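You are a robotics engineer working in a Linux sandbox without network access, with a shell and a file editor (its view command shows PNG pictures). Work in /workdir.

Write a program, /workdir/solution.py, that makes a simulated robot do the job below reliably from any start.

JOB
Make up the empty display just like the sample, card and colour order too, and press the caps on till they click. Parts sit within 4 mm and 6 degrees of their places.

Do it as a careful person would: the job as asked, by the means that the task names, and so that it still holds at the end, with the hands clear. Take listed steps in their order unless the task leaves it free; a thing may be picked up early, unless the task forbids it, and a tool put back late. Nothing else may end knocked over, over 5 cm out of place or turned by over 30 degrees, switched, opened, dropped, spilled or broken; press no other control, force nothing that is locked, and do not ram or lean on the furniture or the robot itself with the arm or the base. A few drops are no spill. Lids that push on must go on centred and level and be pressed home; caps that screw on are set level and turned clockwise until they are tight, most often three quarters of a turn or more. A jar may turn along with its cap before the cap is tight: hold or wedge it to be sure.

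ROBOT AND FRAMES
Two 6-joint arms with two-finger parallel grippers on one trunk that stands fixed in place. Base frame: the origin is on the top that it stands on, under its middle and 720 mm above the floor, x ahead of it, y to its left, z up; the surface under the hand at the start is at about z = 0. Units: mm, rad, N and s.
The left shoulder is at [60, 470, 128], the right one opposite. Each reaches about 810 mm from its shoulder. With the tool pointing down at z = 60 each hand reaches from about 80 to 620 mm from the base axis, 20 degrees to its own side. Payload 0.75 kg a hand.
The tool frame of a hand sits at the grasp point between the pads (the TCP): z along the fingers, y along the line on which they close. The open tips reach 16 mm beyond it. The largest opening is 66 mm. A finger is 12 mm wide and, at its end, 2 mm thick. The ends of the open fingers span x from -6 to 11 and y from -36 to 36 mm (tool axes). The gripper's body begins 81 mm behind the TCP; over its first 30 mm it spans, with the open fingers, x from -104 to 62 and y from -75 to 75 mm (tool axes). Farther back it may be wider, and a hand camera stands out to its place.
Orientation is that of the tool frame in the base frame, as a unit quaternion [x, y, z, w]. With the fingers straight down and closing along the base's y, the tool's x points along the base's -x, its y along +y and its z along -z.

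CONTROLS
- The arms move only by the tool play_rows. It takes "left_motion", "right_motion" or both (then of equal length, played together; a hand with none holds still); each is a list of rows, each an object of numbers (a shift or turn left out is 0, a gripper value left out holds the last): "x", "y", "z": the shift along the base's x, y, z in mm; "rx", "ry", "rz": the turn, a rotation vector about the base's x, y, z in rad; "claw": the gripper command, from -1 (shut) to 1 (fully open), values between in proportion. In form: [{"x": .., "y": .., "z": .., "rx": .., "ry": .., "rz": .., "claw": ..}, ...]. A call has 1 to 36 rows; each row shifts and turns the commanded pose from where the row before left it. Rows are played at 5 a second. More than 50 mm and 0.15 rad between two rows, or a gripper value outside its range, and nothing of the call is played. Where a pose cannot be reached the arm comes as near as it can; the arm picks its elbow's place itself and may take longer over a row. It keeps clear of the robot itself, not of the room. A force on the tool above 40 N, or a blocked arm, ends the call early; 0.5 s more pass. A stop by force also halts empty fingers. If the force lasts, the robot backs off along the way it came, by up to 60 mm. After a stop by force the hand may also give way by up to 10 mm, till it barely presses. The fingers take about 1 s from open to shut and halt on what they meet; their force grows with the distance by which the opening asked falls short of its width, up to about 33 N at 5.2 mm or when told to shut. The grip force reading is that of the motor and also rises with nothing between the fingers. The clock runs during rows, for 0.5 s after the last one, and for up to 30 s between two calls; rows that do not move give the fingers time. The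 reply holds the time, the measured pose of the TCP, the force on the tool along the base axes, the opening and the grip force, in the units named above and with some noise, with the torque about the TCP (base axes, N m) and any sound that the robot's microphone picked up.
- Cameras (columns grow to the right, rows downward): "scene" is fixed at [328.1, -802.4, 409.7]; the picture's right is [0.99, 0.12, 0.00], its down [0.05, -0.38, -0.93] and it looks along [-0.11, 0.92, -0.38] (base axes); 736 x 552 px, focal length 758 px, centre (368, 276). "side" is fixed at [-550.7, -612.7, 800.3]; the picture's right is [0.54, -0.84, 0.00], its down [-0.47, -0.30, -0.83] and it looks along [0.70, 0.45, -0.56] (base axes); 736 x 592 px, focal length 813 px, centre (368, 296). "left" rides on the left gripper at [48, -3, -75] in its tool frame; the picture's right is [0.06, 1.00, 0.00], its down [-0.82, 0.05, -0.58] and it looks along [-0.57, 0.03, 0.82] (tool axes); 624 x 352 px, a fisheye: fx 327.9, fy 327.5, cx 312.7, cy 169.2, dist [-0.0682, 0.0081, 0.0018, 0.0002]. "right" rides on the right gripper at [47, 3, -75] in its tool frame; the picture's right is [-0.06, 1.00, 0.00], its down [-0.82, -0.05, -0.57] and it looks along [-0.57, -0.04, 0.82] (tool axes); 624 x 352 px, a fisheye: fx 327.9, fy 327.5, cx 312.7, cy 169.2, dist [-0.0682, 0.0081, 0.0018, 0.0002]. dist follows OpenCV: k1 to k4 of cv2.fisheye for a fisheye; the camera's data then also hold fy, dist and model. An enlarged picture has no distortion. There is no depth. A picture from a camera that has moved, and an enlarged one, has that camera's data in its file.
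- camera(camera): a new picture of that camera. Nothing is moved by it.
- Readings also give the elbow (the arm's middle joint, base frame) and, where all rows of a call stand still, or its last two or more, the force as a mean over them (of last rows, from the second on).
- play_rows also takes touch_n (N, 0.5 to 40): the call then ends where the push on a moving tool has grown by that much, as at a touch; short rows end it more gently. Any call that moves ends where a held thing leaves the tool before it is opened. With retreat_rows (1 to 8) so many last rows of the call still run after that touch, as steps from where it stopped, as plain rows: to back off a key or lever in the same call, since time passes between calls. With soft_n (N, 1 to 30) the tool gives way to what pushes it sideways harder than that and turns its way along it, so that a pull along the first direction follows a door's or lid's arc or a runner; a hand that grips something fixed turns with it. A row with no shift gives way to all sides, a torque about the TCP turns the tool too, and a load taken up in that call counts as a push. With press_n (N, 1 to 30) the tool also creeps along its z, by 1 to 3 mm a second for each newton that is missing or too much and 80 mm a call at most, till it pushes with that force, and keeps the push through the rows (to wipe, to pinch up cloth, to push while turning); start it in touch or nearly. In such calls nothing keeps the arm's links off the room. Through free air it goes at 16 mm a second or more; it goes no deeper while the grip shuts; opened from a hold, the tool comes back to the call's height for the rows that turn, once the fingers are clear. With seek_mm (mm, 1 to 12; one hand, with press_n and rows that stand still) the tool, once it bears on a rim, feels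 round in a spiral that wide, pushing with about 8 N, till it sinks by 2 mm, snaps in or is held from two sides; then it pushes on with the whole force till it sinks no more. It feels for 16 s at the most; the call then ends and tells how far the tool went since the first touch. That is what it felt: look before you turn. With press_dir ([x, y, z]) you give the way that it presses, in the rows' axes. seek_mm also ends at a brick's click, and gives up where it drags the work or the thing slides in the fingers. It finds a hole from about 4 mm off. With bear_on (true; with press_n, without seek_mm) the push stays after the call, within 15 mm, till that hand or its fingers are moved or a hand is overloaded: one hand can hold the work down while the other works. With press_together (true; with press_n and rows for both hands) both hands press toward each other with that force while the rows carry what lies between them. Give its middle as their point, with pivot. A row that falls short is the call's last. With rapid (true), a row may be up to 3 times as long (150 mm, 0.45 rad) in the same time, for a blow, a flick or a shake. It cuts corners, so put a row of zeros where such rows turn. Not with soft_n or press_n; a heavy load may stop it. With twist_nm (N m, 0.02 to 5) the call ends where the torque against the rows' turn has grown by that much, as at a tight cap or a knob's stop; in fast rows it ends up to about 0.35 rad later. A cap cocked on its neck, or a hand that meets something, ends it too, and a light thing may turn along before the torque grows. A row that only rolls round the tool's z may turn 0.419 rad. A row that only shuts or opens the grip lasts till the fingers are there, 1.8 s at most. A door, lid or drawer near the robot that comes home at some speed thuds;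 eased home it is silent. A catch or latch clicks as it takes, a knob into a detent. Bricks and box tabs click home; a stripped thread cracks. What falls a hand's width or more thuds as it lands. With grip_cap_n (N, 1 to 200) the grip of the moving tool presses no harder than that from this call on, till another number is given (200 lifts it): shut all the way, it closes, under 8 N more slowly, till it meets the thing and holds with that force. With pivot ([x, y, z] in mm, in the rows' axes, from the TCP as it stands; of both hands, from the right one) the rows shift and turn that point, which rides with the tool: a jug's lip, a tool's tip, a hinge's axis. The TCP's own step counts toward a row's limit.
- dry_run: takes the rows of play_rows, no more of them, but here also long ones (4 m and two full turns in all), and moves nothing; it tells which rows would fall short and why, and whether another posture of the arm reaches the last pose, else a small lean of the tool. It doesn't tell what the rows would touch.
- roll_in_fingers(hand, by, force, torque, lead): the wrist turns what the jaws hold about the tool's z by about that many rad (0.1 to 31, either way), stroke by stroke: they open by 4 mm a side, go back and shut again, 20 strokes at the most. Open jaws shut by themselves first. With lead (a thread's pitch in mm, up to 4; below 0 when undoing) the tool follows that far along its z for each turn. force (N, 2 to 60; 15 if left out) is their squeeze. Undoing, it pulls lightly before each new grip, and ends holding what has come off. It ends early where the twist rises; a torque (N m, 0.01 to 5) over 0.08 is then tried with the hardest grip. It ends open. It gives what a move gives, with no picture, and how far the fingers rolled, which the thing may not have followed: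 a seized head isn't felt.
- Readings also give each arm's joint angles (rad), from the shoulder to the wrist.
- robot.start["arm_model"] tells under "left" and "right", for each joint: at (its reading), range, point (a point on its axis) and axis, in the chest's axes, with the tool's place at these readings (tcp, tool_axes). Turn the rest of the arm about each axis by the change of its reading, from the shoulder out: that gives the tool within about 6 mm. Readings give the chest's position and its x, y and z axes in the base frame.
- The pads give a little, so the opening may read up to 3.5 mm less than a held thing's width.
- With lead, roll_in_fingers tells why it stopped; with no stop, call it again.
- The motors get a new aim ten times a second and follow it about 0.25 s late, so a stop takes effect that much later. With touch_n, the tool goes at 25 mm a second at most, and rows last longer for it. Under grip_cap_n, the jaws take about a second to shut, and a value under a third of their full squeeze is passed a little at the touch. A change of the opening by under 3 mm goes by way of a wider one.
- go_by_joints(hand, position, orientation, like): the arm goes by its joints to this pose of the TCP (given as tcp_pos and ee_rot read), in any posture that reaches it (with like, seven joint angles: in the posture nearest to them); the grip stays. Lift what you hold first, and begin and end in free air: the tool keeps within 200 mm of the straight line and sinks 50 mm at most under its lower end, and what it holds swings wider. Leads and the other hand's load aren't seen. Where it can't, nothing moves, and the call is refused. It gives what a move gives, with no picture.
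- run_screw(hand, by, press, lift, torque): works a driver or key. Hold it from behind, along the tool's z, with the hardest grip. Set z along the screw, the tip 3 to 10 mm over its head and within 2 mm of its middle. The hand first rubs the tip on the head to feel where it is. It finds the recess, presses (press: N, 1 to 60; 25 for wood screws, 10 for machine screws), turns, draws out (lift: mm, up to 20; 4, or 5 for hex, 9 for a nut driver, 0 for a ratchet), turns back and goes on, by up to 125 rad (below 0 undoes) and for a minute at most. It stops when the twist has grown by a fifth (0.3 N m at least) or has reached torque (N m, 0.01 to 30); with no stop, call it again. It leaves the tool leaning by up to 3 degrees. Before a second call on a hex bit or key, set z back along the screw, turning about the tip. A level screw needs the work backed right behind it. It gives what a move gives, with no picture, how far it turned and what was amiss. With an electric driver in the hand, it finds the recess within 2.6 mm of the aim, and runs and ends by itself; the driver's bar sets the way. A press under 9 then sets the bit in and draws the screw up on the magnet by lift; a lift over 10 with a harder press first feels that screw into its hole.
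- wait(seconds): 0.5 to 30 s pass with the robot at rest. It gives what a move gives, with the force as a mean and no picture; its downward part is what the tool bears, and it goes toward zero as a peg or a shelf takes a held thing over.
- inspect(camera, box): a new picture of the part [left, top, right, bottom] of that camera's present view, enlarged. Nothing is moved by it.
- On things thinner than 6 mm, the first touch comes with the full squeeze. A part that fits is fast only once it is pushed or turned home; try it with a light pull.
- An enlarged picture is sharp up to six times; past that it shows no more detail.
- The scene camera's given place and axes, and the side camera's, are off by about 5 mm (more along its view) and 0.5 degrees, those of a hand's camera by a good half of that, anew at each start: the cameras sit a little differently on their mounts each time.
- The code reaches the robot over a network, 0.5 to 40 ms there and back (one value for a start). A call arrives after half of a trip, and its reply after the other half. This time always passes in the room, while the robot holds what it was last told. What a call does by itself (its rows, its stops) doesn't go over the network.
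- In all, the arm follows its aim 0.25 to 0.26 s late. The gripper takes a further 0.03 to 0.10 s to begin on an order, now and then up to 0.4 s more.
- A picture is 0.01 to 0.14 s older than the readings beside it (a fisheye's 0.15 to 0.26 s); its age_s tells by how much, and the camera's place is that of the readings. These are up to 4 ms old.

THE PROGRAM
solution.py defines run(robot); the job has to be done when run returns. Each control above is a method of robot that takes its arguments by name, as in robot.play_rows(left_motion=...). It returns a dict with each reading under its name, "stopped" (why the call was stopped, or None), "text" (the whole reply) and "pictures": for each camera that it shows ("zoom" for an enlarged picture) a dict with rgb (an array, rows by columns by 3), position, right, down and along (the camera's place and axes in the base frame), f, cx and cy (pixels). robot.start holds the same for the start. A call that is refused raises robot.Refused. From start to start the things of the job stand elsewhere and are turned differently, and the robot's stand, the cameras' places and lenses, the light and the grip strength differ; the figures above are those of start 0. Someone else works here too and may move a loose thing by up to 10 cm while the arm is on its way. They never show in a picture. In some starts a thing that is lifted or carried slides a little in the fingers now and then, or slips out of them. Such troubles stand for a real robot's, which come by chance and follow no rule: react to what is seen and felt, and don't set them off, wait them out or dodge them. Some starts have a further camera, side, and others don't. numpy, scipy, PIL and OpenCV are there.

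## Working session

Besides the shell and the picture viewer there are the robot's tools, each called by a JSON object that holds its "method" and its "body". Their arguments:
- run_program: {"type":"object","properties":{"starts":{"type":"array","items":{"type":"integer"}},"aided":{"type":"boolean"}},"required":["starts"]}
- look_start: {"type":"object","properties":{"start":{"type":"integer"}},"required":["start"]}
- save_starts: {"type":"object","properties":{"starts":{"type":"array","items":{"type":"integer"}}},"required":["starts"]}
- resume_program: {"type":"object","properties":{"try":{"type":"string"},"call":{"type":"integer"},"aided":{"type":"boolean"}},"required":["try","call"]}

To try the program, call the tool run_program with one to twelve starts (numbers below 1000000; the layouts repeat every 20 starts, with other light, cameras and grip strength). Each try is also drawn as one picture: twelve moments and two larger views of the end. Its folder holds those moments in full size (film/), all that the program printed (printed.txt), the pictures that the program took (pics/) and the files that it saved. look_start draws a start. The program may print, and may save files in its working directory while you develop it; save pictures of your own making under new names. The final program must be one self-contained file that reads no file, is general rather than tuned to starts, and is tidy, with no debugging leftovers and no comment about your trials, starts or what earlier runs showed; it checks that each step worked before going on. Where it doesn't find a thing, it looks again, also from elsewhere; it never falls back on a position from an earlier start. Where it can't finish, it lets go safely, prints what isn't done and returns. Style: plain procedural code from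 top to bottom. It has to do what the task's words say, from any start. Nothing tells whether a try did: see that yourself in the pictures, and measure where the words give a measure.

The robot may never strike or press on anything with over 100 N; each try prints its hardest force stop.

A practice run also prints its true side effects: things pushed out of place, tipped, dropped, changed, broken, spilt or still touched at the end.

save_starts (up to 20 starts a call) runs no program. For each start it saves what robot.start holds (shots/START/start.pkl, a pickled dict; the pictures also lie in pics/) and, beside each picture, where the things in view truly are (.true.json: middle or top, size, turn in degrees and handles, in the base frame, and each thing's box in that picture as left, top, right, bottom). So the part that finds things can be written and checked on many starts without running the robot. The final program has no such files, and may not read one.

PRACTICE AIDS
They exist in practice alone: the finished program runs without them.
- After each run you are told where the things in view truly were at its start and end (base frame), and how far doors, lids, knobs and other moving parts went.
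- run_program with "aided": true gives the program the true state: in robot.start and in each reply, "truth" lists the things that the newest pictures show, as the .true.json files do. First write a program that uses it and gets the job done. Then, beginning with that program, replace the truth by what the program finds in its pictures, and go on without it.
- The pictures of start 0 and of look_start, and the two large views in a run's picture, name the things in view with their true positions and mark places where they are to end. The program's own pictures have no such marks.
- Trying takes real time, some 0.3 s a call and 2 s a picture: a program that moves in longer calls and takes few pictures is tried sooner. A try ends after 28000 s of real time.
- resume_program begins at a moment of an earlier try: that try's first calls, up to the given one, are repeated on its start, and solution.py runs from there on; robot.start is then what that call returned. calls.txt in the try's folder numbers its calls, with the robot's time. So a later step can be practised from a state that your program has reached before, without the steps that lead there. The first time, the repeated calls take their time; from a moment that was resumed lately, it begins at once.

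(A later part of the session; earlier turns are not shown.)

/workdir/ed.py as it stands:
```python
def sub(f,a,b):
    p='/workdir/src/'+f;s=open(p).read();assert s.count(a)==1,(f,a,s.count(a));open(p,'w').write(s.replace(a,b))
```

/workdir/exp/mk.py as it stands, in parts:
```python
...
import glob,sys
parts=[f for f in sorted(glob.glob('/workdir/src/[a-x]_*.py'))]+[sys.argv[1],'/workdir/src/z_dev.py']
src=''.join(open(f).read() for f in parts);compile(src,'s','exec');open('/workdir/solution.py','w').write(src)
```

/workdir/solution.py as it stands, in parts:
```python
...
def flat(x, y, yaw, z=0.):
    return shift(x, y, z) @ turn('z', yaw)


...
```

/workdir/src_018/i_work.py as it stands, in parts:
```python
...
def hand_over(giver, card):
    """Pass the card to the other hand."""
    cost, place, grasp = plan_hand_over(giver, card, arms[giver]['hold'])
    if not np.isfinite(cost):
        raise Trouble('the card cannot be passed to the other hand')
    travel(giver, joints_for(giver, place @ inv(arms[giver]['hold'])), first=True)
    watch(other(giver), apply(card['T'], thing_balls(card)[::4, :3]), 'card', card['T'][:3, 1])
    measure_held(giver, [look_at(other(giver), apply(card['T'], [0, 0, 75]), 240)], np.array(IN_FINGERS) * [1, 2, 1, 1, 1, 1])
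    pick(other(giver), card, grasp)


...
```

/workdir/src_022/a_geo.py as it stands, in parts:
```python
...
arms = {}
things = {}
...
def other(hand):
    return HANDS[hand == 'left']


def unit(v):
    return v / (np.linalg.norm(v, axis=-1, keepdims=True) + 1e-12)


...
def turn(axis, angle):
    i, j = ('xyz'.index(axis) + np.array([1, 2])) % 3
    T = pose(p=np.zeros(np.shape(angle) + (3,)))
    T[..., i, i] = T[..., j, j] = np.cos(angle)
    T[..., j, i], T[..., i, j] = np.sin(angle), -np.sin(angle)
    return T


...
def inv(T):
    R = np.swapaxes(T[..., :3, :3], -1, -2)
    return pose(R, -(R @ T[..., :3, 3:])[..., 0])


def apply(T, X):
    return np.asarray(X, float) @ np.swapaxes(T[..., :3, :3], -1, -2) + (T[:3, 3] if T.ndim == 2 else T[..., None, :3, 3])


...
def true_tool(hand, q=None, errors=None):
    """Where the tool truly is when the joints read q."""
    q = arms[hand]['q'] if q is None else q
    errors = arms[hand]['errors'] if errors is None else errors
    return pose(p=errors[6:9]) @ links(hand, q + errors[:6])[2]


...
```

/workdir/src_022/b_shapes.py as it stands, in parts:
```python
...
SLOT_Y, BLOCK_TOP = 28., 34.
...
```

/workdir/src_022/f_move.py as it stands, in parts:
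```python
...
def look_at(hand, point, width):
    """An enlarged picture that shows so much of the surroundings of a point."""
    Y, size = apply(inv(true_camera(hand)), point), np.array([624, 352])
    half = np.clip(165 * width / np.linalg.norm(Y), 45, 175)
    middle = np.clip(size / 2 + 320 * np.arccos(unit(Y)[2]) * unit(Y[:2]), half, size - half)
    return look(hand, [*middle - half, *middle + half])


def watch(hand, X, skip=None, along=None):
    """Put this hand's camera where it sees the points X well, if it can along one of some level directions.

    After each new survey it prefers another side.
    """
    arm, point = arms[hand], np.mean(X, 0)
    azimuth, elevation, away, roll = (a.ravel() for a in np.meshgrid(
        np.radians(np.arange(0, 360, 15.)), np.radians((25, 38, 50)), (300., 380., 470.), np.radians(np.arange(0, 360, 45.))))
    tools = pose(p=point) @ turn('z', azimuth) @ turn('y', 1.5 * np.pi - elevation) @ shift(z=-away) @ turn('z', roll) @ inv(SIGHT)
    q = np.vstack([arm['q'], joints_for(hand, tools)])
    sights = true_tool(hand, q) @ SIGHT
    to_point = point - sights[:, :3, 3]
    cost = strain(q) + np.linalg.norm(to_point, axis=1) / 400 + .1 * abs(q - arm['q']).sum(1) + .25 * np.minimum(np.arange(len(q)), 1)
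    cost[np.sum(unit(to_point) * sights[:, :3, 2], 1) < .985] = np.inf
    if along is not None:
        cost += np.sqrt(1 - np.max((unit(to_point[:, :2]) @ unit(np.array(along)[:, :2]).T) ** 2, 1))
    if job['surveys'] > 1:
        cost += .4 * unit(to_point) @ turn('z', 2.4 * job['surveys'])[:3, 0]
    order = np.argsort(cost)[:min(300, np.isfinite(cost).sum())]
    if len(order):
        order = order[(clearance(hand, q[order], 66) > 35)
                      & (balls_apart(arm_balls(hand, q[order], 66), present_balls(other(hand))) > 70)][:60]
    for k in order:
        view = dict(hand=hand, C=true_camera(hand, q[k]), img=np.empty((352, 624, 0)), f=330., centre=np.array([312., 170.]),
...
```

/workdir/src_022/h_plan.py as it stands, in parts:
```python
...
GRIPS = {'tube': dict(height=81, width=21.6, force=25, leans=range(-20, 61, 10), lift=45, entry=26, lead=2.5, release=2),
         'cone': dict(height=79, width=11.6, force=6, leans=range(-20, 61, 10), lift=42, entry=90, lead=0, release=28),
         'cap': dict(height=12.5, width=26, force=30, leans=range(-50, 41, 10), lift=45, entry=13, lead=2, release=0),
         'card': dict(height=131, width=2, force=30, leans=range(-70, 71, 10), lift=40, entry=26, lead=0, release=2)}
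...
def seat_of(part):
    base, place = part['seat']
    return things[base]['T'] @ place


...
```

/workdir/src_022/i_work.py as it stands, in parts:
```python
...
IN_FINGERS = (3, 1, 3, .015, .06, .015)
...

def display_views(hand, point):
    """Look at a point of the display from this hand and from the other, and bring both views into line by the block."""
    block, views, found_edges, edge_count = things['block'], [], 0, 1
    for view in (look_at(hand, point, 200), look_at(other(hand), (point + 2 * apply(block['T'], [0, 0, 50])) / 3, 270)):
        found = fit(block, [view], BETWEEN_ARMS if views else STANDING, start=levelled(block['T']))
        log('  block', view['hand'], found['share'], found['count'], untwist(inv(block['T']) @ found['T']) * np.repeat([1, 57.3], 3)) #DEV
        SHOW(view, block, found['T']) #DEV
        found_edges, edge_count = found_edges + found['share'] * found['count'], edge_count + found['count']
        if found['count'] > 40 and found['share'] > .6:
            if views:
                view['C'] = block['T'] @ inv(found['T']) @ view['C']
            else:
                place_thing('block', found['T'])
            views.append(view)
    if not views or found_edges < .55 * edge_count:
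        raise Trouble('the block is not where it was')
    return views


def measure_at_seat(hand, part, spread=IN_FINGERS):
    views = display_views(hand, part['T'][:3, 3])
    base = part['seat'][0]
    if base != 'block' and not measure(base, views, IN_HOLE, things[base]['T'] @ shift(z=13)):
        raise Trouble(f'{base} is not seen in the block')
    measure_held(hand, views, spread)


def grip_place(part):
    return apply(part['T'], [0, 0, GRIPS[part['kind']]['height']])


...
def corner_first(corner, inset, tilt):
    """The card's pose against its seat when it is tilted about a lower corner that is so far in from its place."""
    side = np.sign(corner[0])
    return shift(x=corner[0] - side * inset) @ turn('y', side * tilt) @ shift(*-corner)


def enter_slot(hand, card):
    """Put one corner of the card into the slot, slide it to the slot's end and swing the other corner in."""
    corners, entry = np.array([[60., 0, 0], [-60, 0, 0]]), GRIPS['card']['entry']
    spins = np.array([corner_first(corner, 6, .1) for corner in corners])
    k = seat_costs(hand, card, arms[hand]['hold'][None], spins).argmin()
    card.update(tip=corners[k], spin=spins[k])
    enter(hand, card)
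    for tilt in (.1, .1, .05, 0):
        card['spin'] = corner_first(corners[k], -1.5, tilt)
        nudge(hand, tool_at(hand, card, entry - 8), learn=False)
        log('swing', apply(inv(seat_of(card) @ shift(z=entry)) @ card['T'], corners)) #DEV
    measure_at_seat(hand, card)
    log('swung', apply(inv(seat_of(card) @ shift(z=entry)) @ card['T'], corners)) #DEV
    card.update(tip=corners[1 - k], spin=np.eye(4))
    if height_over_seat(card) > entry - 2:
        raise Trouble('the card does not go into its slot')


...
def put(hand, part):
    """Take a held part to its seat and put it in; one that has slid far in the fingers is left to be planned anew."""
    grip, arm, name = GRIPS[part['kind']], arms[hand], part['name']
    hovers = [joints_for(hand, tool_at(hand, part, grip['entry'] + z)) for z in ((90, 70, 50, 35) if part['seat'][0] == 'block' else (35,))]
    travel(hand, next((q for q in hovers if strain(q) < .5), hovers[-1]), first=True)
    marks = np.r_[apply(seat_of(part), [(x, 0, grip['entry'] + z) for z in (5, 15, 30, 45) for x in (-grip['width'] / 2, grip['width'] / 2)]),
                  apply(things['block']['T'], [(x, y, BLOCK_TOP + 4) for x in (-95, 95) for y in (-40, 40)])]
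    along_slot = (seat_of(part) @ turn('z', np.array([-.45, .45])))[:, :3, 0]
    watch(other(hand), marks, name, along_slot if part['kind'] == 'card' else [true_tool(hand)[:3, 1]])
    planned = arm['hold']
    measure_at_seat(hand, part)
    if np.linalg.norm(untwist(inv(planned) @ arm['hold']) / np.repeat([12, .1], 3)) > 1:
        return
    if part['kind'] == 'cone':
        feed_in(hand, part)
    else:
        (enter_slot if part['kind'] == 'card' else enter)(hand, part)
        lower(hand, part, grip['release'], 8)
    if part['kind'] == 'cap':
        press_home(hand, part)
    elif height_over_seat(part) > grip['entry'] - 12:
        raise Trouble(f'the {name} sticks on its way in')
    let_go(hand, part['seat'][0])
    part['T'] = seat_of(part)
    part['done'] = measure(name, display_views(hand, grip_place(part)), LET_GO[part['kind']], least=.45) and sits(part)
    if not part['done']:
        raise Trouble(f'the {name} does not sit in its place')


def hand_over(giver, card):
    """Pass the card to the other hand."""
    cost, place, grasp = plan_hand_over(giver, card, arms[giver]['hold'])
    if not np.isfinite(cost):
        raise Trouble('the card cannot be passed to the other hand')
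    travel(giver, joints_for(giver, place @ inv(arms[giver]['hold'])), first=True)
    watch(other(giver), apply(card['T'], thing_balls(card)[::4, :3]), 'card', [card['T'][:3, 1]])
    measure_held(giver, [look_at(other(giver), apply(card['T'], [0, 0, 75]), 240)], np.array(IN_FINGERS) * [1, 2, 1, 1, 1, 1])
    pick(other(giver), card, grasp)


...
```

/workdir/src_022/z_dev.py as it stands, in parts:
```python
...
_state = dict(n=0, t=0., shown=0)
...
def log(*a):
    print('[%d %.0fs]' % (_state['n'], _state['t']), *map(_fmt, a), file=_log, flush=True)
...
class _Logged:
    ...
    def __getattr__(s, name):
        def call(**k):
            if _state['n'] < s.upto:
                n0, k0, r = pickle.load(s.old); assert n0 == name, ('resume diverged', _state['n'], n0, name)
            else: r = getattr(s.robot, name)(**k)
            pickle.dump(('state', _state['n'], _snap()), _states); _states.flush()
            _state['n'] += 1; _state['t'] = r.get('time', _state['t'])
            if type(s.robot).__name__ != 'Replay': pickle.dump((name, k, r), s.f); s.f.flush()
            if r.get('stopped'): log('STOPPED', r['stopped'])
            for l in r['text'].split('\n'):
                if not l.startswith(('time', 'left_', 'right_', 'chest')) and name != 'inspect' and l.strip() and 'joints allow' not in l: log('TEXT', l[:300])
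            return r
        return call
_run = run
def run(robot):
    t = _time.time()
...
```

```bash
cd /workdir && cat > e1.py <<'EOF'
from ed import sub
sub('i_work.py', '''def display_views(hand, point):
    """Look at a point of the display from this hand and from the other, and bring both views into line by the block."""
    block, views, found_edges, edge_count = things['block'], [], 0, 1
    for view in (look_at(hand, point, 200), look_at(other(hand), (point + 2 * apply(block['T'], [0, 0, 50])) / 3, 270)):
''', '''def watch_seat(hand, part, along):
    """Put this hand's camera where it sees the block and a part over its seat, if it can along a level direction."""
    grip = GRIPS[part['kind']]
    over_seat = apply(seat_of(part), [(x, 0, grip['entry'] + z) for z in (5, 15, 30, 45) for x in (-grip['width'] / 2, grip['width'] / 2)])
    corners = apply(things['block']['T'], [(x, y, BLOCK_TOP + 4) for x in (-95, 95) for y in (-40, 40)])
    watch(hand, np.r_[over_seat, corners], part['name'], along)


def display_views(hand, part, point):
    """Look at a point of the display from this hand and from the other, and bring the views into line by the block.

    The other hand looks at a card twice, at its face and along its edge.
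    """
    block, views, found_edges, edge_count = things['block'], [], 0, 1
    middle = (point + 2 * apply(block['T'], [0, 0, 50])) / 3
    taken = [look_at(hand, point, 200), look_at(other(hand), middle, 270)]
    if part['kind'] == 'card':
        watch_seat(other(hand), part, min(block['T'][:3, :2].T, key=lambda axis: abs(axis @ (middle - taken[1]['C'][:3, 3]))))
        taken.append(look_at(other(hand), middle, 270))
    for view in taken:
''')
sub('i_work.py', "views = display_views(hand, part['T'][:3, 3])", "views = display_views(hand, part, part['T'][:3, 3])")
sub('i_work.py', "display_views(hand, grip_place(part))", "display_views(hand, part, grip_place(part))")
sub('i_work.py', '''    marks = np.r_[apply(seat_of(part), [(x, 0, grip['entry'] + z) for z in (5, 15, 30, 45) for x in (-grip['width'] / 2, grip['width'] / 2)]),
                  apply(things['block']['T'], [(x, y, BLOCK_TOP + 4) for x in (-95, 95) for y in (-40, 40)])]
    along_slot = (seat_of(part) @ turn('z', np.array([-.45, .45])))[:, :3, 0]
    watch(other(hand), marks, name, along_slot if part['kind'] == 'card' else [true_tool(hand)[:3, 1]])
''', '''    watch_seat(other(hand), part, true_tool(hand)[:3, 1])
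''')
sub('i_work.py', "'card', [card['T'][:3, 1]])", "'card', card['T'][:3, 1])")
sub('f_move.py', "if it can along one of some level directions.", "if it can along a level direction.")
sub('f_move.py', "cost += np.sqrt(1 - np.max((unit(to_point[:, :2]) @ unit(np.array(along)[:, :2]).T) ** 2, 1))",
 "cost += (1 + (skip == 'card')) * np.sqrt(1 - (unit(to_point[:, :2]) @ unit(along[:2])) ** 2)")
sub('i_work.py', '''    spins = np.array([corner_first(corner, 6, .1) for corner in corners])''', '''    spins = np.array([corner_first(corner, 8, .12) for corner in corners])''')
sub('i_work.py', "for tilt in (.1, .1, .05, 0):\n        card['spin'] = corner_first(corners[k], -1.5, tilt)", "for tilt in (.12, .12, .06, 0):\n        card['spin'] = corner_first(corners[k], -1.5, tilt)")
sub('i_work.py', '''    card.update(tip=corners[1 - k], spin=np.eye(4))
''', '''    card.update(tip=corners[apply(card['T'], corners)[:, 2].argmax()], spin=np.eye(4))
''')
sub('z_dev.py', '''_run = run
''', '''ONLY = None
_work_on = work_on
def work_on(part):
    if ONLY is None or part['kind'] in ONLY: _work_on(part)
_measure_held = measure_held
def measure_held(hand, views, spread=IN_FINGERS):
    _measure_held(hand, views, spread)
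    if _state.get('truth') and arms[hand]['load'] == 'card': log('TRUTH', [t for t in _state['truth'] if 'card' in t['name'] or 'block' in t['name'] or 'display' in t['name']], 'MINE', apply(inv(things['block']['T']) @ things['card']['T'], [0, 0, 72.5]))
_run = run
''')
sub('z_dev.py', "            if r.get('stopped')", "            _state['truth'] = r.get('truth') or _state.get('truth')\n            if r.get('stopped')")
EOF
python3 e1.py && ls shots | head -3 && python3 -c "
import json,glob
f=sorted(glob.glob('/workdir/shots/0/pics/*side*.true.json'))[0]
print(open(f).read()[:2500])"
```

```text
0
1
10
{"time_s": 0.0, "things": [{"name": "display block", "centre": [231.0, -107.0, 17.0], "size": [200.0, 85.0, 34.0], "yaw": -160.0, "tilt": 0, "foot_top_z": [0.0, 34.0], "box": [323, 331, 409, 440]}, {"name": "header card", "centre": [496.0, 111.0, 79.0], "size": [120.0, 2.0, 145.0], "yaw": -75.0, "tilt": 2, "foot_top_z": [6.0, 151.0], "box": [315, 195, 379, 265]}, {"name": "clear tube", "centre": [255.0, 204.0, 52.0], "size": [22.0, 22.0, 94.0], "yaw": -68.0, "tilt": 0, "foot_top_z": [5.0, 99.0], "box": [209, 265, 227, 307]}, {"name": "brown cone", "centre": [347.0, -237.0, 48.0], "size": [12.0, 12.0, 84.0], "yaw": -88.0, "tilt": 0, "foot_top_z": [6.0, 90.0], "box": [481, 329, 490, 367]}, {"name": "clear tube", "centre": [274.0, 158.0, 52.0], "size": [22.0, 22.0, 94.0], "yaw": -68.0, "tilt": 0, "foot_top_z": [5.0, 99.0], "box": [239, 268, 256, 311]}, {"name": "pink cone", "centre": [297.0, -239.0, 48.0], "size": [12.0, 12.0, 84.0], "yaw": -88.0, "tilt": 0, "foot_top_z": [6.0, 90.0], "box": [466, 347, 476, 385]}, {"name": "clear tube", "centre": [302.0, 223.0, 52.0], "size": [22.0, 22.0, 94.0], "yaw": -68.0, "tilt": 0, "foot_top_z": [5.0, 99.0], "box": [220, 250, 237, 291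]}, {"name": "white cone", "centre": [349.0, -287.0, 48.0], "size": [12.0, 12.0, 84.0], "yaw": -88.0, "tilt": 0, "foot_top_z": [6.0, 90.0], "box": [511, 340, 522, 378]}, {"name": "clear tube", "centre": [320.0, 176.0, 52.0], "size": [22.0, 22.0, 94.0], "yaw": -68.0, "tilt": 0, "foot_top_z": [5.0, 99.0], "box": [248, 253, 264, 294]}, {"name": "green cone", "centre": [299.0, -289.0, 48.0], "size": [12.0, 12.0, 84.0], "yaw": -88.0, "tilt": 0, "foot_top_z": [6.0, 90.0], "box": [498, 358, 508, 397]}, {"name": "brown cap", "centre": [444.0, -261.0, 8.0], "size": [26.0, 26.0, 16.0], "yaw": -12.0, "tilt": 0, "foot_top_z": [0.0, 16.0], "box": [518, 339, 532, 356]}, {"name": "pink cap", "centre": [397.0, 29.0, 8.0], "size": [26.0, 26.0, 16.0], "yaw": 20.0, "tilt": 0, "foot_top_z": [0.0, 16.0], "box": [346, 298, 363, 314]}, {"name": "white cap", "centre": [401.0, -157.0, 8.0], "size": [26.0, 26.0, 16.0], "yaw": 87.0, "tilt": 0, "foot_top_z": [0.0, 16.0], "box": [443, 331, 461, 349]}, {"name": "green cap", "centre": [135.0, -215.0, 8.0], "size": [26.0, 26.0, 16.0], "yaw": 154.0, "tilt": 0, "foot_top_z": [0.0, 16.0], "box": [387, 443, 408, 465]}, {"name": "tube rack", "centre": [288.0, 190.0, 15.0], "size": [95.0, 95.0, 30.0], "yaw": -68.0, "tilt": 0, "foot_top_z": [0.0, 30.0], "box": [203, 279, 276, 330
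```

```bash
cd /workdir && grep -n "watch_seat" src/*.py && grep -n "ONLY\|TRUTH" src/z_dev.py
```

```text
src/i_work.py:51:def watch_seat(hand, part, along):
src/i_work.py:68:        watch_seat(other(hand), part, min(block['T'][:3, :2].T, key=lambda axis: abs(axis @ (middle - taken[1]['C'][:3, 3]))))
src/i_work.py:273:    watch_seat(other(hand), part, true_tool(hand)[:3, 1])
56:ONLY = None
59:    if ONLY is None or part['kind'] in ONLY: _work_on(part)
63:    if _state.get('truth') and arms[hand]['load'] == 'card': log('TRUTH', [t for t in _state['truth'] if 'card' in t['name'] or 'block' in t['name'] or 'display' in t['name']], 'MINE', apply(inv(things['block']['T']) @ things['card']['T'], [0, 0, 72.5]))
```

```bash
cd /workdir && cat > e1.py <<'EOF'
import re
s=open('src/z_dev.py').read()
a=s.index("    if _state.get('truth') and arms"); b=s.index("\n",a)
s=s[:a]+"""    t = {t['name']: t for t in _state.get('truth') or []}
    if 'header card' in t and 'display block' in t and arms[hand]['load'] == 'card':
        B = flat(*t['display block']['centre'][:2], np.radians(t['display block']['yaw']))
        log('TRUTH', apply(inv(B), t['header card']['centre']), 'MINE', apply(inv(things['block']['T']) @ things['card']['T'], [0, 0, 72.5]))"""+s[b:]
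s=s.replace("ONLY = None","ONLY = ('card',)")
open('src/z_dev.py','w').write(s)
EOF
python3 e1.py && python3 build.py && python3 -c "import ast;ast.parse(open('solution.py').read())"
```

```text
1788 lines
```

{"method": "run_program", "body": {"starts": [1040,34,4047,20,32,26,17,13], "aided": true}}

```text
start 1040: the program ran to its end; ended at 715 s after 337 calls; force stops 0; side effects: none; picture: runs/023_start1040/film.png
truly, at the start (base frame, mm): display block middle [231.0, -107.0, 17.0], turned -160.0 degrees; header card middle [496.0, 111.0, 79.0], turned -75.0 degrees; clear tube middle [255.0, 204.0, 52.0], turned -68.0 degrees; brown cone middle [347.0, -237.0, 48.0], turned -88.0 degrees; clear tube middle [274.0, 158.0, 52.0], turned -68.0 degrees; pink cone middle [297.0, -239.0, 48.0], turned -88.0 degrees; clear tube middle [302.0, 223.0, 52.0], turned -68.0 degrees; white cone middle [349.0, -287.0, 48.0], turned -88.0 degrees; clear tube middle [320.0, 176.0, 52.0], turned -68.0 degrees; green cone middle [299.0, -289.0, 48.0], turned -88.0 degrees; brown cap middle [444.0, -262.0, 8.0], turned -12.0 degrees; pink cap middle [397.0, 29.0, 8.0], turned 20.0 degrees; white cap middle [401.0, -157.0, 8.0], turned 87.0 degrees; green cap middle [135.0, -215.0, 8.0], turned 154.0 degrees; cone rack middle [323.0, -263.0, 14.0], turned -88.0 degrees; tube rack middle [288.0, 190.0, 15.0], turned -68.0 degrees
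truly, at the end (base frame, mm): display block middle [231.0, -107.0, 17.0], turned -160.0 degrees; header card middle [177.0, -96.0, 35.0], turned 19.0 degrees; clear tube middle [255.0, 204.0, 52.0], turned -68.0 degrees; brown cone middle [347.0, -237.0, 48.0], turned -88.0 degrees; clear tube middle [274.0, 158.0, 52.0], turned -68.0 degrees; pink cone middle [297.0, -239.0, 48.0], turned -88.0 degrees; clear tube middle [302.0, 223.0, 52.0], turned -68.0 degrees; white cone middle [349.0, -287.0, 48.0], turned -88.0 degrees; clear tube middle [320.0, 176.0, 52.0], turned -68.0 degrees; green cone middle [299.0, -289.0, 48.0], turned -88.0 degrees; brown cap middle [444.0, -262.0, 8.0], turned -12.0 degrees; pink cap middle [397.0, 29.0, 8.0], turned 20.0 degrees; white cap middle [401.0, -157.0, 8.0], turned 87.0 degrees; green cap middle [135.0, -215.0, 8.0], turned 154.0 degrees; cone rack middle [323.0, -263.0, 14.0], turned -88.0 degrees; tube rack middle [288.0, 190.0, 15.0], turned -68.0 degrees
Looking again: the card has slipped out of the fingers.
Looking again: the card is not found.
Looking again: the card is not found.
Looking again: the card is not found.
Looking again: the card is not found.
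Looking again: the card is not found.
Looking again: the card is not found.
Not in place: tube 1, tube 2, tube 3, tube 4, brown cone, pink cone, white cone, green cone, brown cap, pink cap, white cap, green cap, card.

start 34: the program ran to its end; ended at 202 s after 98 calls; force stops 0; side effects: none; picture: runs/023_start34/film.png
truly, at the start (base frame, mm): display block middle [178.0, 68.0, 17.0], turned -82.0 degrees; header card middle [488.0, 288.0, 79.0], turned -71.0 degrees; clear tube middle [336.0, 207.0, 52.0], turned -84.0 degrees; brown cone middle [428.0, -148.0, 48.0], turned -91.0 degrees; clear tube middle [341.0, 158.0, 52.0], turned -84.0 degrees; pink cone middle [378.0, -147.0, 48.0], turned -91.0 degrees; clear tube middle [386.0, 212.0, 52.0], turned -84.0 degrees; white cone middle [427.0, -198.0, 48.0], turned -91.0 degrees; clear tube middle [391.0, 162.0, 52.0], turned -84.0 degrees; green cone middle [377.0, -197.0, 48.0], turned -91.0 degrees; brown cap middle [490.0, -67.0, 8.0], turned -116.0 degrees; pink cap middle [270.0, -247.0, 8.0], turned 142.0 degrees; white cap middle [462.0, 157.0, 8.0], turned 50.0 degrees; green cap middle [82.0, -53.0, 8.0], turned 112.0 degrees; cone rack middle [403.0, -173.0, 14.0], turned -91.0 degrees; tube rack middle [363.0, 185.0, 15.0], turned -84.0 degrees
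truly, at the end (base frame, mm): display block middle [178.0, 68.0, 17.0], turned -82.0 degrees; header card middle [207.0, 72.0, 81.0], turned -82.0 degrees; clear tube middle [336.0, 207.0, 52.0], turned -84.0 degrees; brown cone middle [428.0, -148.0, 48.0], turned -91.0 degrees; clear tube middle [341.0, 158.0, 52.0], turned -84.0 degrees; pink cone middle [378.0, -147.0, 48.0], turned -91.0 degrees; clear tube middle [386.0, 212.0, 52.0], turned -84.0 degrees; white cone middle [427.0, -198.0, 48.0], turned -91.0 degrees; clear tube middle [391.0, 162.0, 52.0], turned -84.0 degrees; green cone middle [377.0, -197.0, 48.0], turned -91.0 degrees; brown cap middle [490.0, -67.0, 8.0], turned -116.0 degrees; pink cap middle [270.0, -247.0, 8.0], turned 142.0 degrees; white cap middle [462.0, 157.0, 8.0], turned 50.0 degrees; green cap middle [82.0, -53.0, 8.0], turned 112.0 degrees; card holder middle [486.0, 287.0, 12.0], turned -71.0 degrees
Not in place: tube 1, tube 2, tube 3, tube 4, brown cone, pink cone, white cone, green cone, brown cap, pink cap, white cap, green cap.

start 4047: the program ran to its end; ended at 286 s after 163 calls; force stops 0; side effects: none; picture: runs/023_start4047/film.png
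truly, at the start (base frame, mm): display block middle [237.0, -13.0, 17.0], turned 178.0 degrees; header card middle [434.0, 231.0, 79.0], turned -114.0 degrees; clear tube middle [188.0, 146.0, 52.0], turned -93.0 degrees; brown cone middle [435.0, -161.0, 48.0], turned -93.0 degrees; clear tube middle [185.0, 96.0, 52.0], turned -93.0 degrees; pink cone middle [385.0, -158.0, 48.0], turned -93.0 degrees; clear tube middle [238.0, 144.0, 52.0], turned -93.0 degrees; white cone middle [432.0, -211.0, 48.0], turned -93.0 degrees; clear tube middle [235.0, 94.0, 52.0], turned -93.0 degrees; green cone middle [382.0, -208.0, 48.0], turned -93.0 degrees; brown cap middle [403.0, 58.0, 8.0], turned -14.0 degrees; pink cap middle [213.0, -100.0, 8.0], turned -65.0 degrees; white cap middle [244.0, -253.0, 8.0], turned 135.0 degrees; green cap middle [347.0, 114.0, 8.0], turned 127.0 degrees; tube rack middle [212.0, 120.0, 15.0], turned -93.0 degrees; cone rack middle [409.0, -185.0, 14.0], turned -93.0 degrees
truly, at the end (base frame, mm): display block middle [237.0, -13.0, 17.0], turned 178.0 degrees; header card middle [235.0, -42.0, 81.0], turned 178.0 degrees; clear tube middle [188.0, 146.0, 52.0], turned -93.0 degrees; brown cone middle [435.0, -161.0, 48.0], turned -93.0 degrees; clear tube middle [185.0, 96.0, 52.0], turned -93.0 degrees; pink cone middle [385.0, -158.0, 48.0], turned -93.0 degrees; clear tube middle [238.0, 144.0, 52.0], turned -93.0 degrees; white cone middle [432.0, -211.0, 48.0], turned -93.0 degrees; clear tube middle [235.0, 94.0, 52.0], turned -93.0 degrees; green cone middle [382.0, -208.0, 48.0], turned -93.0 degrees; brown cap middle [403.0, 58.0, 8.0], turned -14.0 degrees; pink cap middle [213.0, -100.0, 8.0], turned -65.0 degrees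; white cap middle [244.0, -253.0, 8.0], turned 135.0 degrees; green cap middle [347.0, 114.0, 8.0], turned 127.0 degrees; card holder middle [430.0, 233.0, 12.0], turned -115.0 degrees
Not in place: tube 1, tube 2, tube 3, tube 4, brown cone, pink cone, white cone, green cone, brown cap, pink cap, white cap, green cap.

start 20: the program ran to its end; ended at 251 s after 121 calls; force stops 0; side effects: none; picture: runs/023_start20/film.png
truly, at the start (base frame, mm): display block middle [231.0, -107.0, 17.0], turned -160.0 degrees; header card middle [496.0, 111.0, 79.0], turned -75.0 degrees; clear tube middle [255.0, 204.0, 52.0], turned -68.0 degrees; brown cone middle [347.0, -237.0, 48.0], turned -88.0 degrees; clear tube middle [274.0, 158.0, 52.0], turned -68.0 degrees; pink cone middle [297.0, -239.0, 48.0], turned -88.0 degrees; clear tube middle [302.0, 223.0, 52.0], turned -68.0 degrees; white cone middle [349.0, -287.0, 48.0], turned -88.0 degrees; clear tube middle [320.0, 176.0, 52.0], turned -68.0 degrees; green cone middle [299.0, -289.0, 48.0], turned -88.0 degrees; brown cap middle [444.0, -262.0, 8.0], turned -12.0 degrees; pink cap middle [397.0, 29.0, 8.0], turned 20.0 degrees; white cap middle [401.0, -157.0, 8.0], turned 87.0 degrees; green cap middle [135.0, -215.0, 8.0], turned 154.0 degrees; card holder middle [494.0, 110.0, 12.0], turned -75.0 degrees; tube rack middle [288.0, 190.0, 15.0], turned -68.0 degrees
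truly, at the end (base frame, mm): display block middle [232.0, -107.0, 17.0], turned -160.0 degrees; header card middle [242.0, -133.0, 81.0], turned -160.0 degrees; clear tube middle [255.0, 204.0, 52.0], turned -68.0 degrees; brown cone middle [347.0, -237.0, 48.0], turned -88.0 degrees; clear tube middle [274.0, 158.0, 52.0], turned -68.0 degrees; pink cone middle [297.0, -239.0, 48.0], turned -88.0 degrees; clear tube middle [302.0, 223.0, 52.0], turned -68.0 degrees; white cone middle [349.0, -287.0, 48.0], turned -88.0 degrees; clear tube middle [320.0, 176.0, 52.0], turned -68.0 degrees; green cone middle [299.0, -289.0, 48.0], turned -88.0 degrees; brown cap middle [444.0, -262.0, 8.0], turned -12.0 degrees; pink cap middle [397.0, 29.0, 8.0], turned 20.0 degrees; white cap middle [401.0, -157.0, 8.0], turned 87.0 degrees; green cap middle [135.0, -215.0, 8.0], turned 154.0 degrees; cone rack middle [323.0, -263.0, 14.0], turned -88.0 degrees; tube rack middle [288.0, 190.0, 15.0], turned -68.0 degrees
Not in place: tube 1, tube 2, tube 3, tube 4, brown cone, pink cone, white cone, green cone, brown cap, pink cap, white cap, green cap.

start 32: the program ran to its end; ended at 192 s after 96 calls; force stops 0; side effects: none; picture: runs/023_start32/film.png
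truly, at the start (base frame, mm): display block middle [239.0, -225.0, 17.0], turned -5.0 degrees; header card middle [438.0, 126.0, 79.0], turned -100.0 degrees; clear tube middle [298.0, 179.0, 52.0], turned -127.0 degrees; brown cone middle [453.0, -205.0, 48.0], turned -88.0 degrees; clear tube middle [268.0, 139.0, 52.0], turned -127.0 degrees; pink cone middle [403.0, -206.0, 48.0], turned -88.0 degrees; clear tube middle [338.0, 149.0, 52.0], turned -127.0 degrees; white cone middle [455.0, -255.0, 48.0], turned -88.0 degrees; clear tube middle [308.0, 109.0, 52.0], turned -127.0 degrees; green cone middle [405.0, -256.0, 48.0], turned -88.0 degrees; brown cap middle [331.0, -86.0, 8.0], turned 105.0 degrees; pink cap middle [357.0, -354.0, 8.0], turned -22.0 degrees; white cap middle [401.0, -118.0, 8.0], turned -90.0 degrees; green cap middle [579.0, -203.0, 8.0], turned 85.0 degrees; tube rack middle [303.0, 144.0, 15.0], turned -127.0 degrees; card holder middle [436.0, 127.0, 12.0], turned -100.0 degrees
truly, at the end (base frame, mm): display block middle [239.0, -225.0, 17.0], turned -5.0 degrees; header card middle [243.0, -197.0, 81.0], turned -6.0 degrees; clear tube middle [298.0, 179.0, 52.0], turned -127.0 degrees; brown cone middle [453.0, -205.0, 48.0], turned -88.0 degrees; clear tube middle [268.0, 139.0, 52.0], turned -127.0 degrees; pink cone middle [403.0, -206.0, 48.0], turned -88.0 degrees; clear tube middle [338.0, 149.0, 52.0], turned -127.0 degrees; white cone middle [455.0, -255.0, 48.0], turned -88.0 degrees; clear tube middle [308.0, 109.0, 52.0], turned -127.0 degrees; green cone middle [405.0, -256.0, 48.0], turned -88.0 degrees; brown cap middle [331.0, -86.0, 8.0], turned 105.0 degrees; pink cap middle [357.0, -354.0, 8.0],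 turned -22.0 degrees; white cap middle [401.0, -118.0, 8.0], turned -90.0 degrees; green cap middle [579.0, -203.0, 8.0], turned 85.0 degrees
Not in place: tube 1, tube 2, tube 3, tube 4, brown cone, pink cone, white cone, green cone, brown cap, pink cap, white cap, green cap.

start 26: the program ran to its end; ended at 189 s after 94 calls; force stops 0; side effects: none; picture: runs/023_start26/film.png
truly, at the start (base frame, mm): display block middle [452.0, 16.0, 17.0], turned -88.0 degrees; header card middle [440.0, 253.0, 79.0], turned -72.0 degrees; clear tube middle [238.0, 179.0, 52.0], turned -90.0 degrees; brown cone middle [341.0, -68.0, 48.0], turned -85.0 degrees; clear tube middle [238.0, 129.0, 52.0], turned -90.0 degrees; pink cone middle [291.0, -72.0, 48.0], turned -85.0 degrees; clear tube middle [288.0, 178.0, 52.0], turned -90.0 degrees; white cone middle [345.0, -118.0, 48.0], turned -85.0 degrees; clear tube middle [288.0, 128.0, 52.0], turned -90.0 degrees; green cone middle [295.0, -122.0, 48.0], turned -85.0 degrees; brown cap middle [149.0, 70.0, 8.0], turned -129.0 degrees; pink cap middle [424.0, -150.0, 8.0], turned 116.0 degrees; white cap middle [497.0, -243.0, 8.0], turned 102.0 degrees; green cap middle [217.0, -14.0, 8.0], turned 54.0 degrees; cone rack middle [318.0, -95.0, 14.0], turned -85.0 degrees; tube rack middle [263.0, 154.0, 15.0], turned -90.0 degrees
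truly, at the end (base frame, mm): display block middle [451.0, 16.0, 17.0], turned -88.0 degrees; header card middle [478.0, 18.0, 81.0], turned -88.0 degrees; clear tube middle [238.0, 179.0, 52.0], turned -90.0 degrees; brown cone middle [341.0, -68.0, 48.0], turned -85.0 degrees; clear tube middle [238.0, 129.0, 52.0], turned -90.0 degrees; pink cone middle [291.0, -72.0, 48.0], turned -85.0 degrees; clear tube middle [288.0, 178.0, 52.0], turned -90.0 degrees; white cone middle [345.0, -118.0, 48.0], turned -85.0 degrees; clear tube middle [288.0, 128.0, 52.0], turned -90.0 degrees; green cone middle [295.0, -122.0, 48.0], turned -85.0 degrees; brown cap middle [149.0, 70.0, 8.0], turned -129.0 degrees; pink cap middle [424.0, -150.0, 8.0], turned 116.0 degrees; white cap middle [497.0, -243.0, 8.0], turned 102.0 degrees; green cap middle [217.0, -14.0, 8.0], turned 54.0 degrees; card holder middle [436.0, 252.0, 12.0], turned -71.0 degrees
Not in place: tube 1, tube 2, tube 3, tube 4, brown cone, pink cone, white cone, green cone, brown cap, pink cap, white cap, green cap.

start 17: the program ran to its end; ended at 233 s after 116 calls; force stops 0; side effects: none; picture: runs/023_start17/film.png
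truly, at the start (base frame, mm): display block middle [243.0, 19.0, 17.0], turned -3.0 degrees; header card middle [440.0, 146.0, 79.0], turned -95.0 degrees; clear tube middle [185.0, 254.0, 52.0], turned -111.0 degrees; brown cone middle [322.0, -245.0, 48.0], turned -105.0 degrees; clear tube middle [167.0, 207.0, 52.0], turned -111.0 degrees; pink cone middle [274.0, -233.0, 48.0], turned -105.0 degrees; clear tube middle [232.0, 236.0, 52.0], turned -111.0 degrees; white cone middle [310.0, -294.0, 48.0], turned -105.0 degrees; clear tube middle [214.0, 190.0, 52.0], turned -111.0 degrees; green cone middle [261.0, -281.0, 48.0], turned -105.0 degrees; brown cap middle [58.0, 93.0, 8.0], turned -105.0 degrees; pink cap middle [50.0, -87.0, 8.0], turned 102.0 degrees; white cap middle [389.0, -97.0, 8.0], turned 169.0 degrees; green cap middle [179.0, -153.0, 8.0], turned -47.0 degrees; card holder middle [438.0, 146.0, 12.0], turned -95.0 degrees; cone rack middle [292.0, -263.0, 14.0], turned -105.0 degrees
truly, at the end (base frame, mm): display block middle [243.0, 19.0, 17.0], turned -3.0 degrees; header card middle [245.0, 46.0, 81.0], turned -3.0 degrees; clear tube middle [185.0, 254.0, 52.0], turned -111.0 degrees; brown cone middle [322.0, -245.0, 48.0], turned -105.0 degrees; clear tube middle [167.0, 207.0, 52.0], turned -111.0 degrees; pink cone middle [274.0, -233.0, 48.0], turned -105.0 degrees; clear tube middle [232.0, 236.0, 52.0], turned -111.0 degrees; white cone middle [310.0, -294.0, 48.0], turned -105.0 degrees; clear tube middle [214.0, 190.0, 52.0], turned -111.0 degrees; green cone middle [261.0, -281.0, 48.0], turned -105.0 degrees; brown cap middle [58.0, 93.0, 8.0], turned -105.0 degrees; pink cap middle [50.0, -87.0, 8.0], turned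 102.0 degrees; white cap middle [389.0, -97.0, 8.0], turned 169.0 degrees; green cap middle [179.0, -153.0, 8.0], turned -47.0 degrees; cone rack middle [292.0, -263.0, 14.0], turned -105.0 degrees; tube rack middle [200.0, 222.0, 15.0], turned -111.0 degrees
Not in place: tube 1, tube 2, tube 3, tube 4, brown cone, pink cone, white cone, green cone, brown cap, pink cap, white cap, green cap.

start 13: the program ran to its end; ended at 214 s after 100 calls; force stops 0; side effects: none; picture: runs/023_start13/film.png
truly, at the start (base frame, mm): display block middle [214.0, 11.0, 17.0], turned -17.0 degrees; header card middle [464.0, 225.0, 79.0], turned -85.0 degrees; clear tube middle [298.0, 194.0, 52.0], turned -102.0 degrees; brown cone middle [454.0, -146.0, 48.0], turned -77.0 degrees; clear tube middle [288.0, 145.0, 52.0], turned -102.0 degrees; pink cone middle [405.0, -158.0, 48.0], turned -77.0 degrees; clear tube middle [347.0, 184.0, 52.0], turned -102.0 degrees; white cone middle [465.0, -195.0, 48.0], turned -77.0 degrees; clear tube middle [336.0, 135.0, 52.0], turned -102.0 degrees; green cone middle [417.0, -206.0, 48.0], turned -77.0 degrees; brown cap middle [315.0, -188.0, 8.0], turned 64.0 degrees; pink cap middle [108.0, -285.0, 8.0], turned 89.0 degrees; white cap middle [440.0, 52.0, 8.0], turned 43.0 degrees; green cap middle [390.0, -300.0, 8.0], turned -5.0 degrees; cone rack middle [435.0, -176.0, 14.0], turned -77.0 degrees; tube rack middle [317.0, 164.0, 15.0], turned -102.0 degrees
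truly, at the end (base frame, mm): display block middle [214.0, 11.0, 17.0], turned -17.0 degrees; header card middle [224.0, 40.0, 81.0], turned -17.0 degrees; clear tube middle [298.0, 194.0, 52.0], turned -102.0 degrees; brown cone middle [454.0, -146.0, 48.0], turned -77.0 degrees; clear tube middle [288.0, 145.0, 52.0], turned -102.0 degrees; pink cone middle [405.0, -158.0, 48.0], turned -77.0 degrees; clear tube middle [347.0, 184.0, 52.0], turned -102.0 degrees; white cone middle [465.0, -195.0, 48.0], turned -77.0 degrees; clear tube middle [336.0, 135.0, 52.0], turned -102.0 degrees; green cone middle [417.0, -206.0, 48.0], turned -77.0 degrees; brown cap middle [315.0, -188.0, 8.0], turned 64.0 degrees; pink cap middle [108.0, -285.0, 8.0], turned 89.0 degrees; white cap middle [440.0, 52.0, 8.0], turned 43.0 degrees; green cap middle [390.0, -300.0, 8.0], turned -5.0 degrees
Not in place: tube 1, tube 2, tube 3, tube 4, brown cone, pink cone, white cone, green cone, brown cap, pink cap, white cap, green cap.
```

```bash
cd /workdir && n=$(grep -n "PLAN card" runs/023_start1040/log.txt | head -1 | cut -d: -f1); tail -n +$n runs/023_start1040/log.txt | cut -c1-190 | head -60; ls runs/023_start1040/dbg | grep -i card | head -20
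```

```text
[40 72s] PLAN card inf 3.45 left 40.00 [-30.06  -0.   135.52]
[42 105s]   fit holder 0.89 83 [-1.17 -0.46 -0.02  0.   -0.   -0.11]
[42 105s]   fit card 0.93 71 [ 0.02 -0.22  0.01 -0.33  0.01 -0.12]
[44 108s] settle left 1 [ 1.02  0.78 -0.35] [ 0.07 -0.11  0.08]
[45 108s]   fit card 0.61 71 [ 0.03 -0.   -0.01  0.23  0.02  0.08]
[48 112s] settle left 3 [ 0.04  0.08 -0.89] [ 0.07 -0.12  0.16]
[49 114s] gripped card 1.60
[53 122s] watch right 1.64 [180.  38. 225.] 300.00
[55 126s]   wider 0.19 (0.09 0.45 0.10 0.10 0.08 0.09 0.44)
[55 126s]   held card 0.45 198 [-20.02  -1.     5.06  -0.32  10.58  -0.22]
[55 126s] TRUTH [-84.35 -88.49 187.  ] MINE [-84.09 -85.6  209.36]
[58 133s] settle right 1 [ 0.93 -0.77 -1.07] [-0.15  0.18 -0.09]
[60 136s] settle right 2 [-0.1   0.52  0.11] [ 0.14 -0.01 -0.11]
[61 138s] gripped card 1.50
[67 153s] STOPPED stopped in row 25 (right hand): the held thing left the tool; the commanded pose is now the measured one
[67 153s] TEXT stopped in row 25 (right hand): the held thing left the tool; the commanded pose is now the measured one
[67 153s] TROUBLE the card has slipped out of the fingers
[103 221s]   fit block 0.54 1019 [-0.06 -0.09  1.01 -0.    0.03  0.09]
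[103 221s]   fit cone rack 0.93 314 [ 0.76  0.71 -0.46 -0.01 -0.01 -0.  ]
[103 221s]   fit holder 0.82 356 [ 2.28 -0.13 -0.35  0.01  0.01  0.58]
[103 221s]   fit tube rack 0.84 690 [ 0.03 -0.14 -0.8   0.02  0.02 -0.05]
[103 221s]   fit brown cap 0.93 121 [ 1.29  1.04 -0.22 -0.11  0.04 -0.  ]
[103 221s]   fit pink cap 0.82 120 [-0.1  -0.34  0.12 -0.02 -0.05  0.  ]
[103 221s]   fit white cap 0.97 126 [0.37 0.87 0.2  0.01 0.04 0.  ]
[103 221s]   fit green cap 0.89 128 [ 0.46  1.31 -0.06  0.39  0.15  0.  ]
[103 221s] watch right 1.76 [270.  38. 270.] 300.00
[106 229s]   fit block 0.51 301 [ 0.84 -0.34 -0.08  0.02 -0.08 -0.64]
[106 229s]   fit card 0.15 149 [ 0.01 -0.03  1.33  0.47  0.04  0.05]
[106 229s] watch left 1.84 [195.  50. 180.] 300.00
[109 237s]   fit holder 0.87 176 [-2.35  1.77  0.07  0.03 -0.02 -0.1 ]
[109 237s]   fit card 0.01 138 [ 0.05  0.02 -0.   -0.04  0.   -0.01]
[109 237s] LOST card False
[109 237s] TROUBLE the card is not found
[141 298s]   fit block 0.40 973 [-0.57  0.12  1.14 -0.01  0.08  0.47]
[141 298s]   fit block 0.40 976 [-0.38  0.17  1.78 -0.02  0.12  0.55]
[141 298s]   fit cone rack 0.79 338 [ 0.16 -0.3  -1.47 -0.   -0.01  0.06]
[141 298s]   fit holder 0.83 358 [ 1.9  -1.59  0.66 -0.02  0.01  0.11]
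[141 298s]   fit tube rack 0.84 698 [ 0.18  0.48 -0.62 -0.01  0.01 -0.  ]
[141 298s]   fit brown cap 0.92 117 [-0.64  0.05 -0.13  0.   -0.   -0.  ]
[141 298s]   fit pink cap 0.91 123 [-0.02  0.07 -0.18 -0.   -0.    0.  ]
[141 298s]   fit white cap 0.96 124 [ 0.05  0.59 -0.18  0.   -0.   -0.  ]
[141 298s]   fit green cap 0.89 133 [-0.14  0.19 -0.07  0.    0.   -0.  ]
[141 298s] MOVED block (0.41 [0.96 0.13 0.26])
[141 298s] watch right 2.24 [330.  50. 180.] 300.00
[144 312s]   fit block 0.78 334 [-1.44 -0.01 -1.3  -0.19  0.18 -0.07]
[144 312s]   fit card 0.17 133 [-0.03 -0.19  3.91  2.48 -0.01 -0.04]
[144 312s] watch left 1.50 [ 90.  25. 135.] 300.00
[147 319s]   fit holder 0.64 191 [ 0.46  1.07 -0.3   0.04 -0.02 -0.56]
[147 319s]   fit card 0.05 130 [ 0.01  0.04 -0.03 -0.58  0.01 -0.02]
[147 319s] LOST card False
[147 319s] TROUBLE the card is not found
[179 381s]   fit cone rack 0.73 343 [-0.25 -0.23  0.77  0.03  0.02 -0.06]
[179 381s]   fit holder 0.72 391 [-0.63 -0.3   0.53 -0.07  0.01  0.61]
[179 381s]   fit tube rack 0.76 732 [-0.99 -0.4   0.38 -0.02 -0.02 -0.02]
[179 381s]   fit brown cap 0.81 124 [ 0.22 -0.53 -0.16  0.    0.   -0.  ]
[179 381s]   fit pink cap 0.83 133 [-0.4   0.01 -0.18  0.    0.    0.  ]
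[179 381s]   fit white cap 0.88 128 [-0.05 -0.82  0.05 -0.    0.   -0.  ]
[179 381s]   fit green cap 0.85 132 [-0.39 -0.83 -0.32  0.   -0.    0.  ]
[179 381s]   fit block 0.46 1127 [ 1.71 -0.16  0.82 -0.11 -0.06 -0.05]
[179 381s] watch right 1.90 [240.  50. 180.] 300.00
0042_004_card.jpg
0045_005_card.jpg
0055_006_card.jpg
0106_048_card.jpg
0109_050_card.jpg
0144_097_card.jpg
0147_099_card.jpg
0182_142_card.jpg
0185_144_card.jpg
0220_186_card.jpg
0223_188_card.jpg
0258_236_card.jpg
0261_238_card.jpg
0296_286_card.jpg
0299_288_card.jpg
0334_330_card.jpg
0337_332_card.jpg
```

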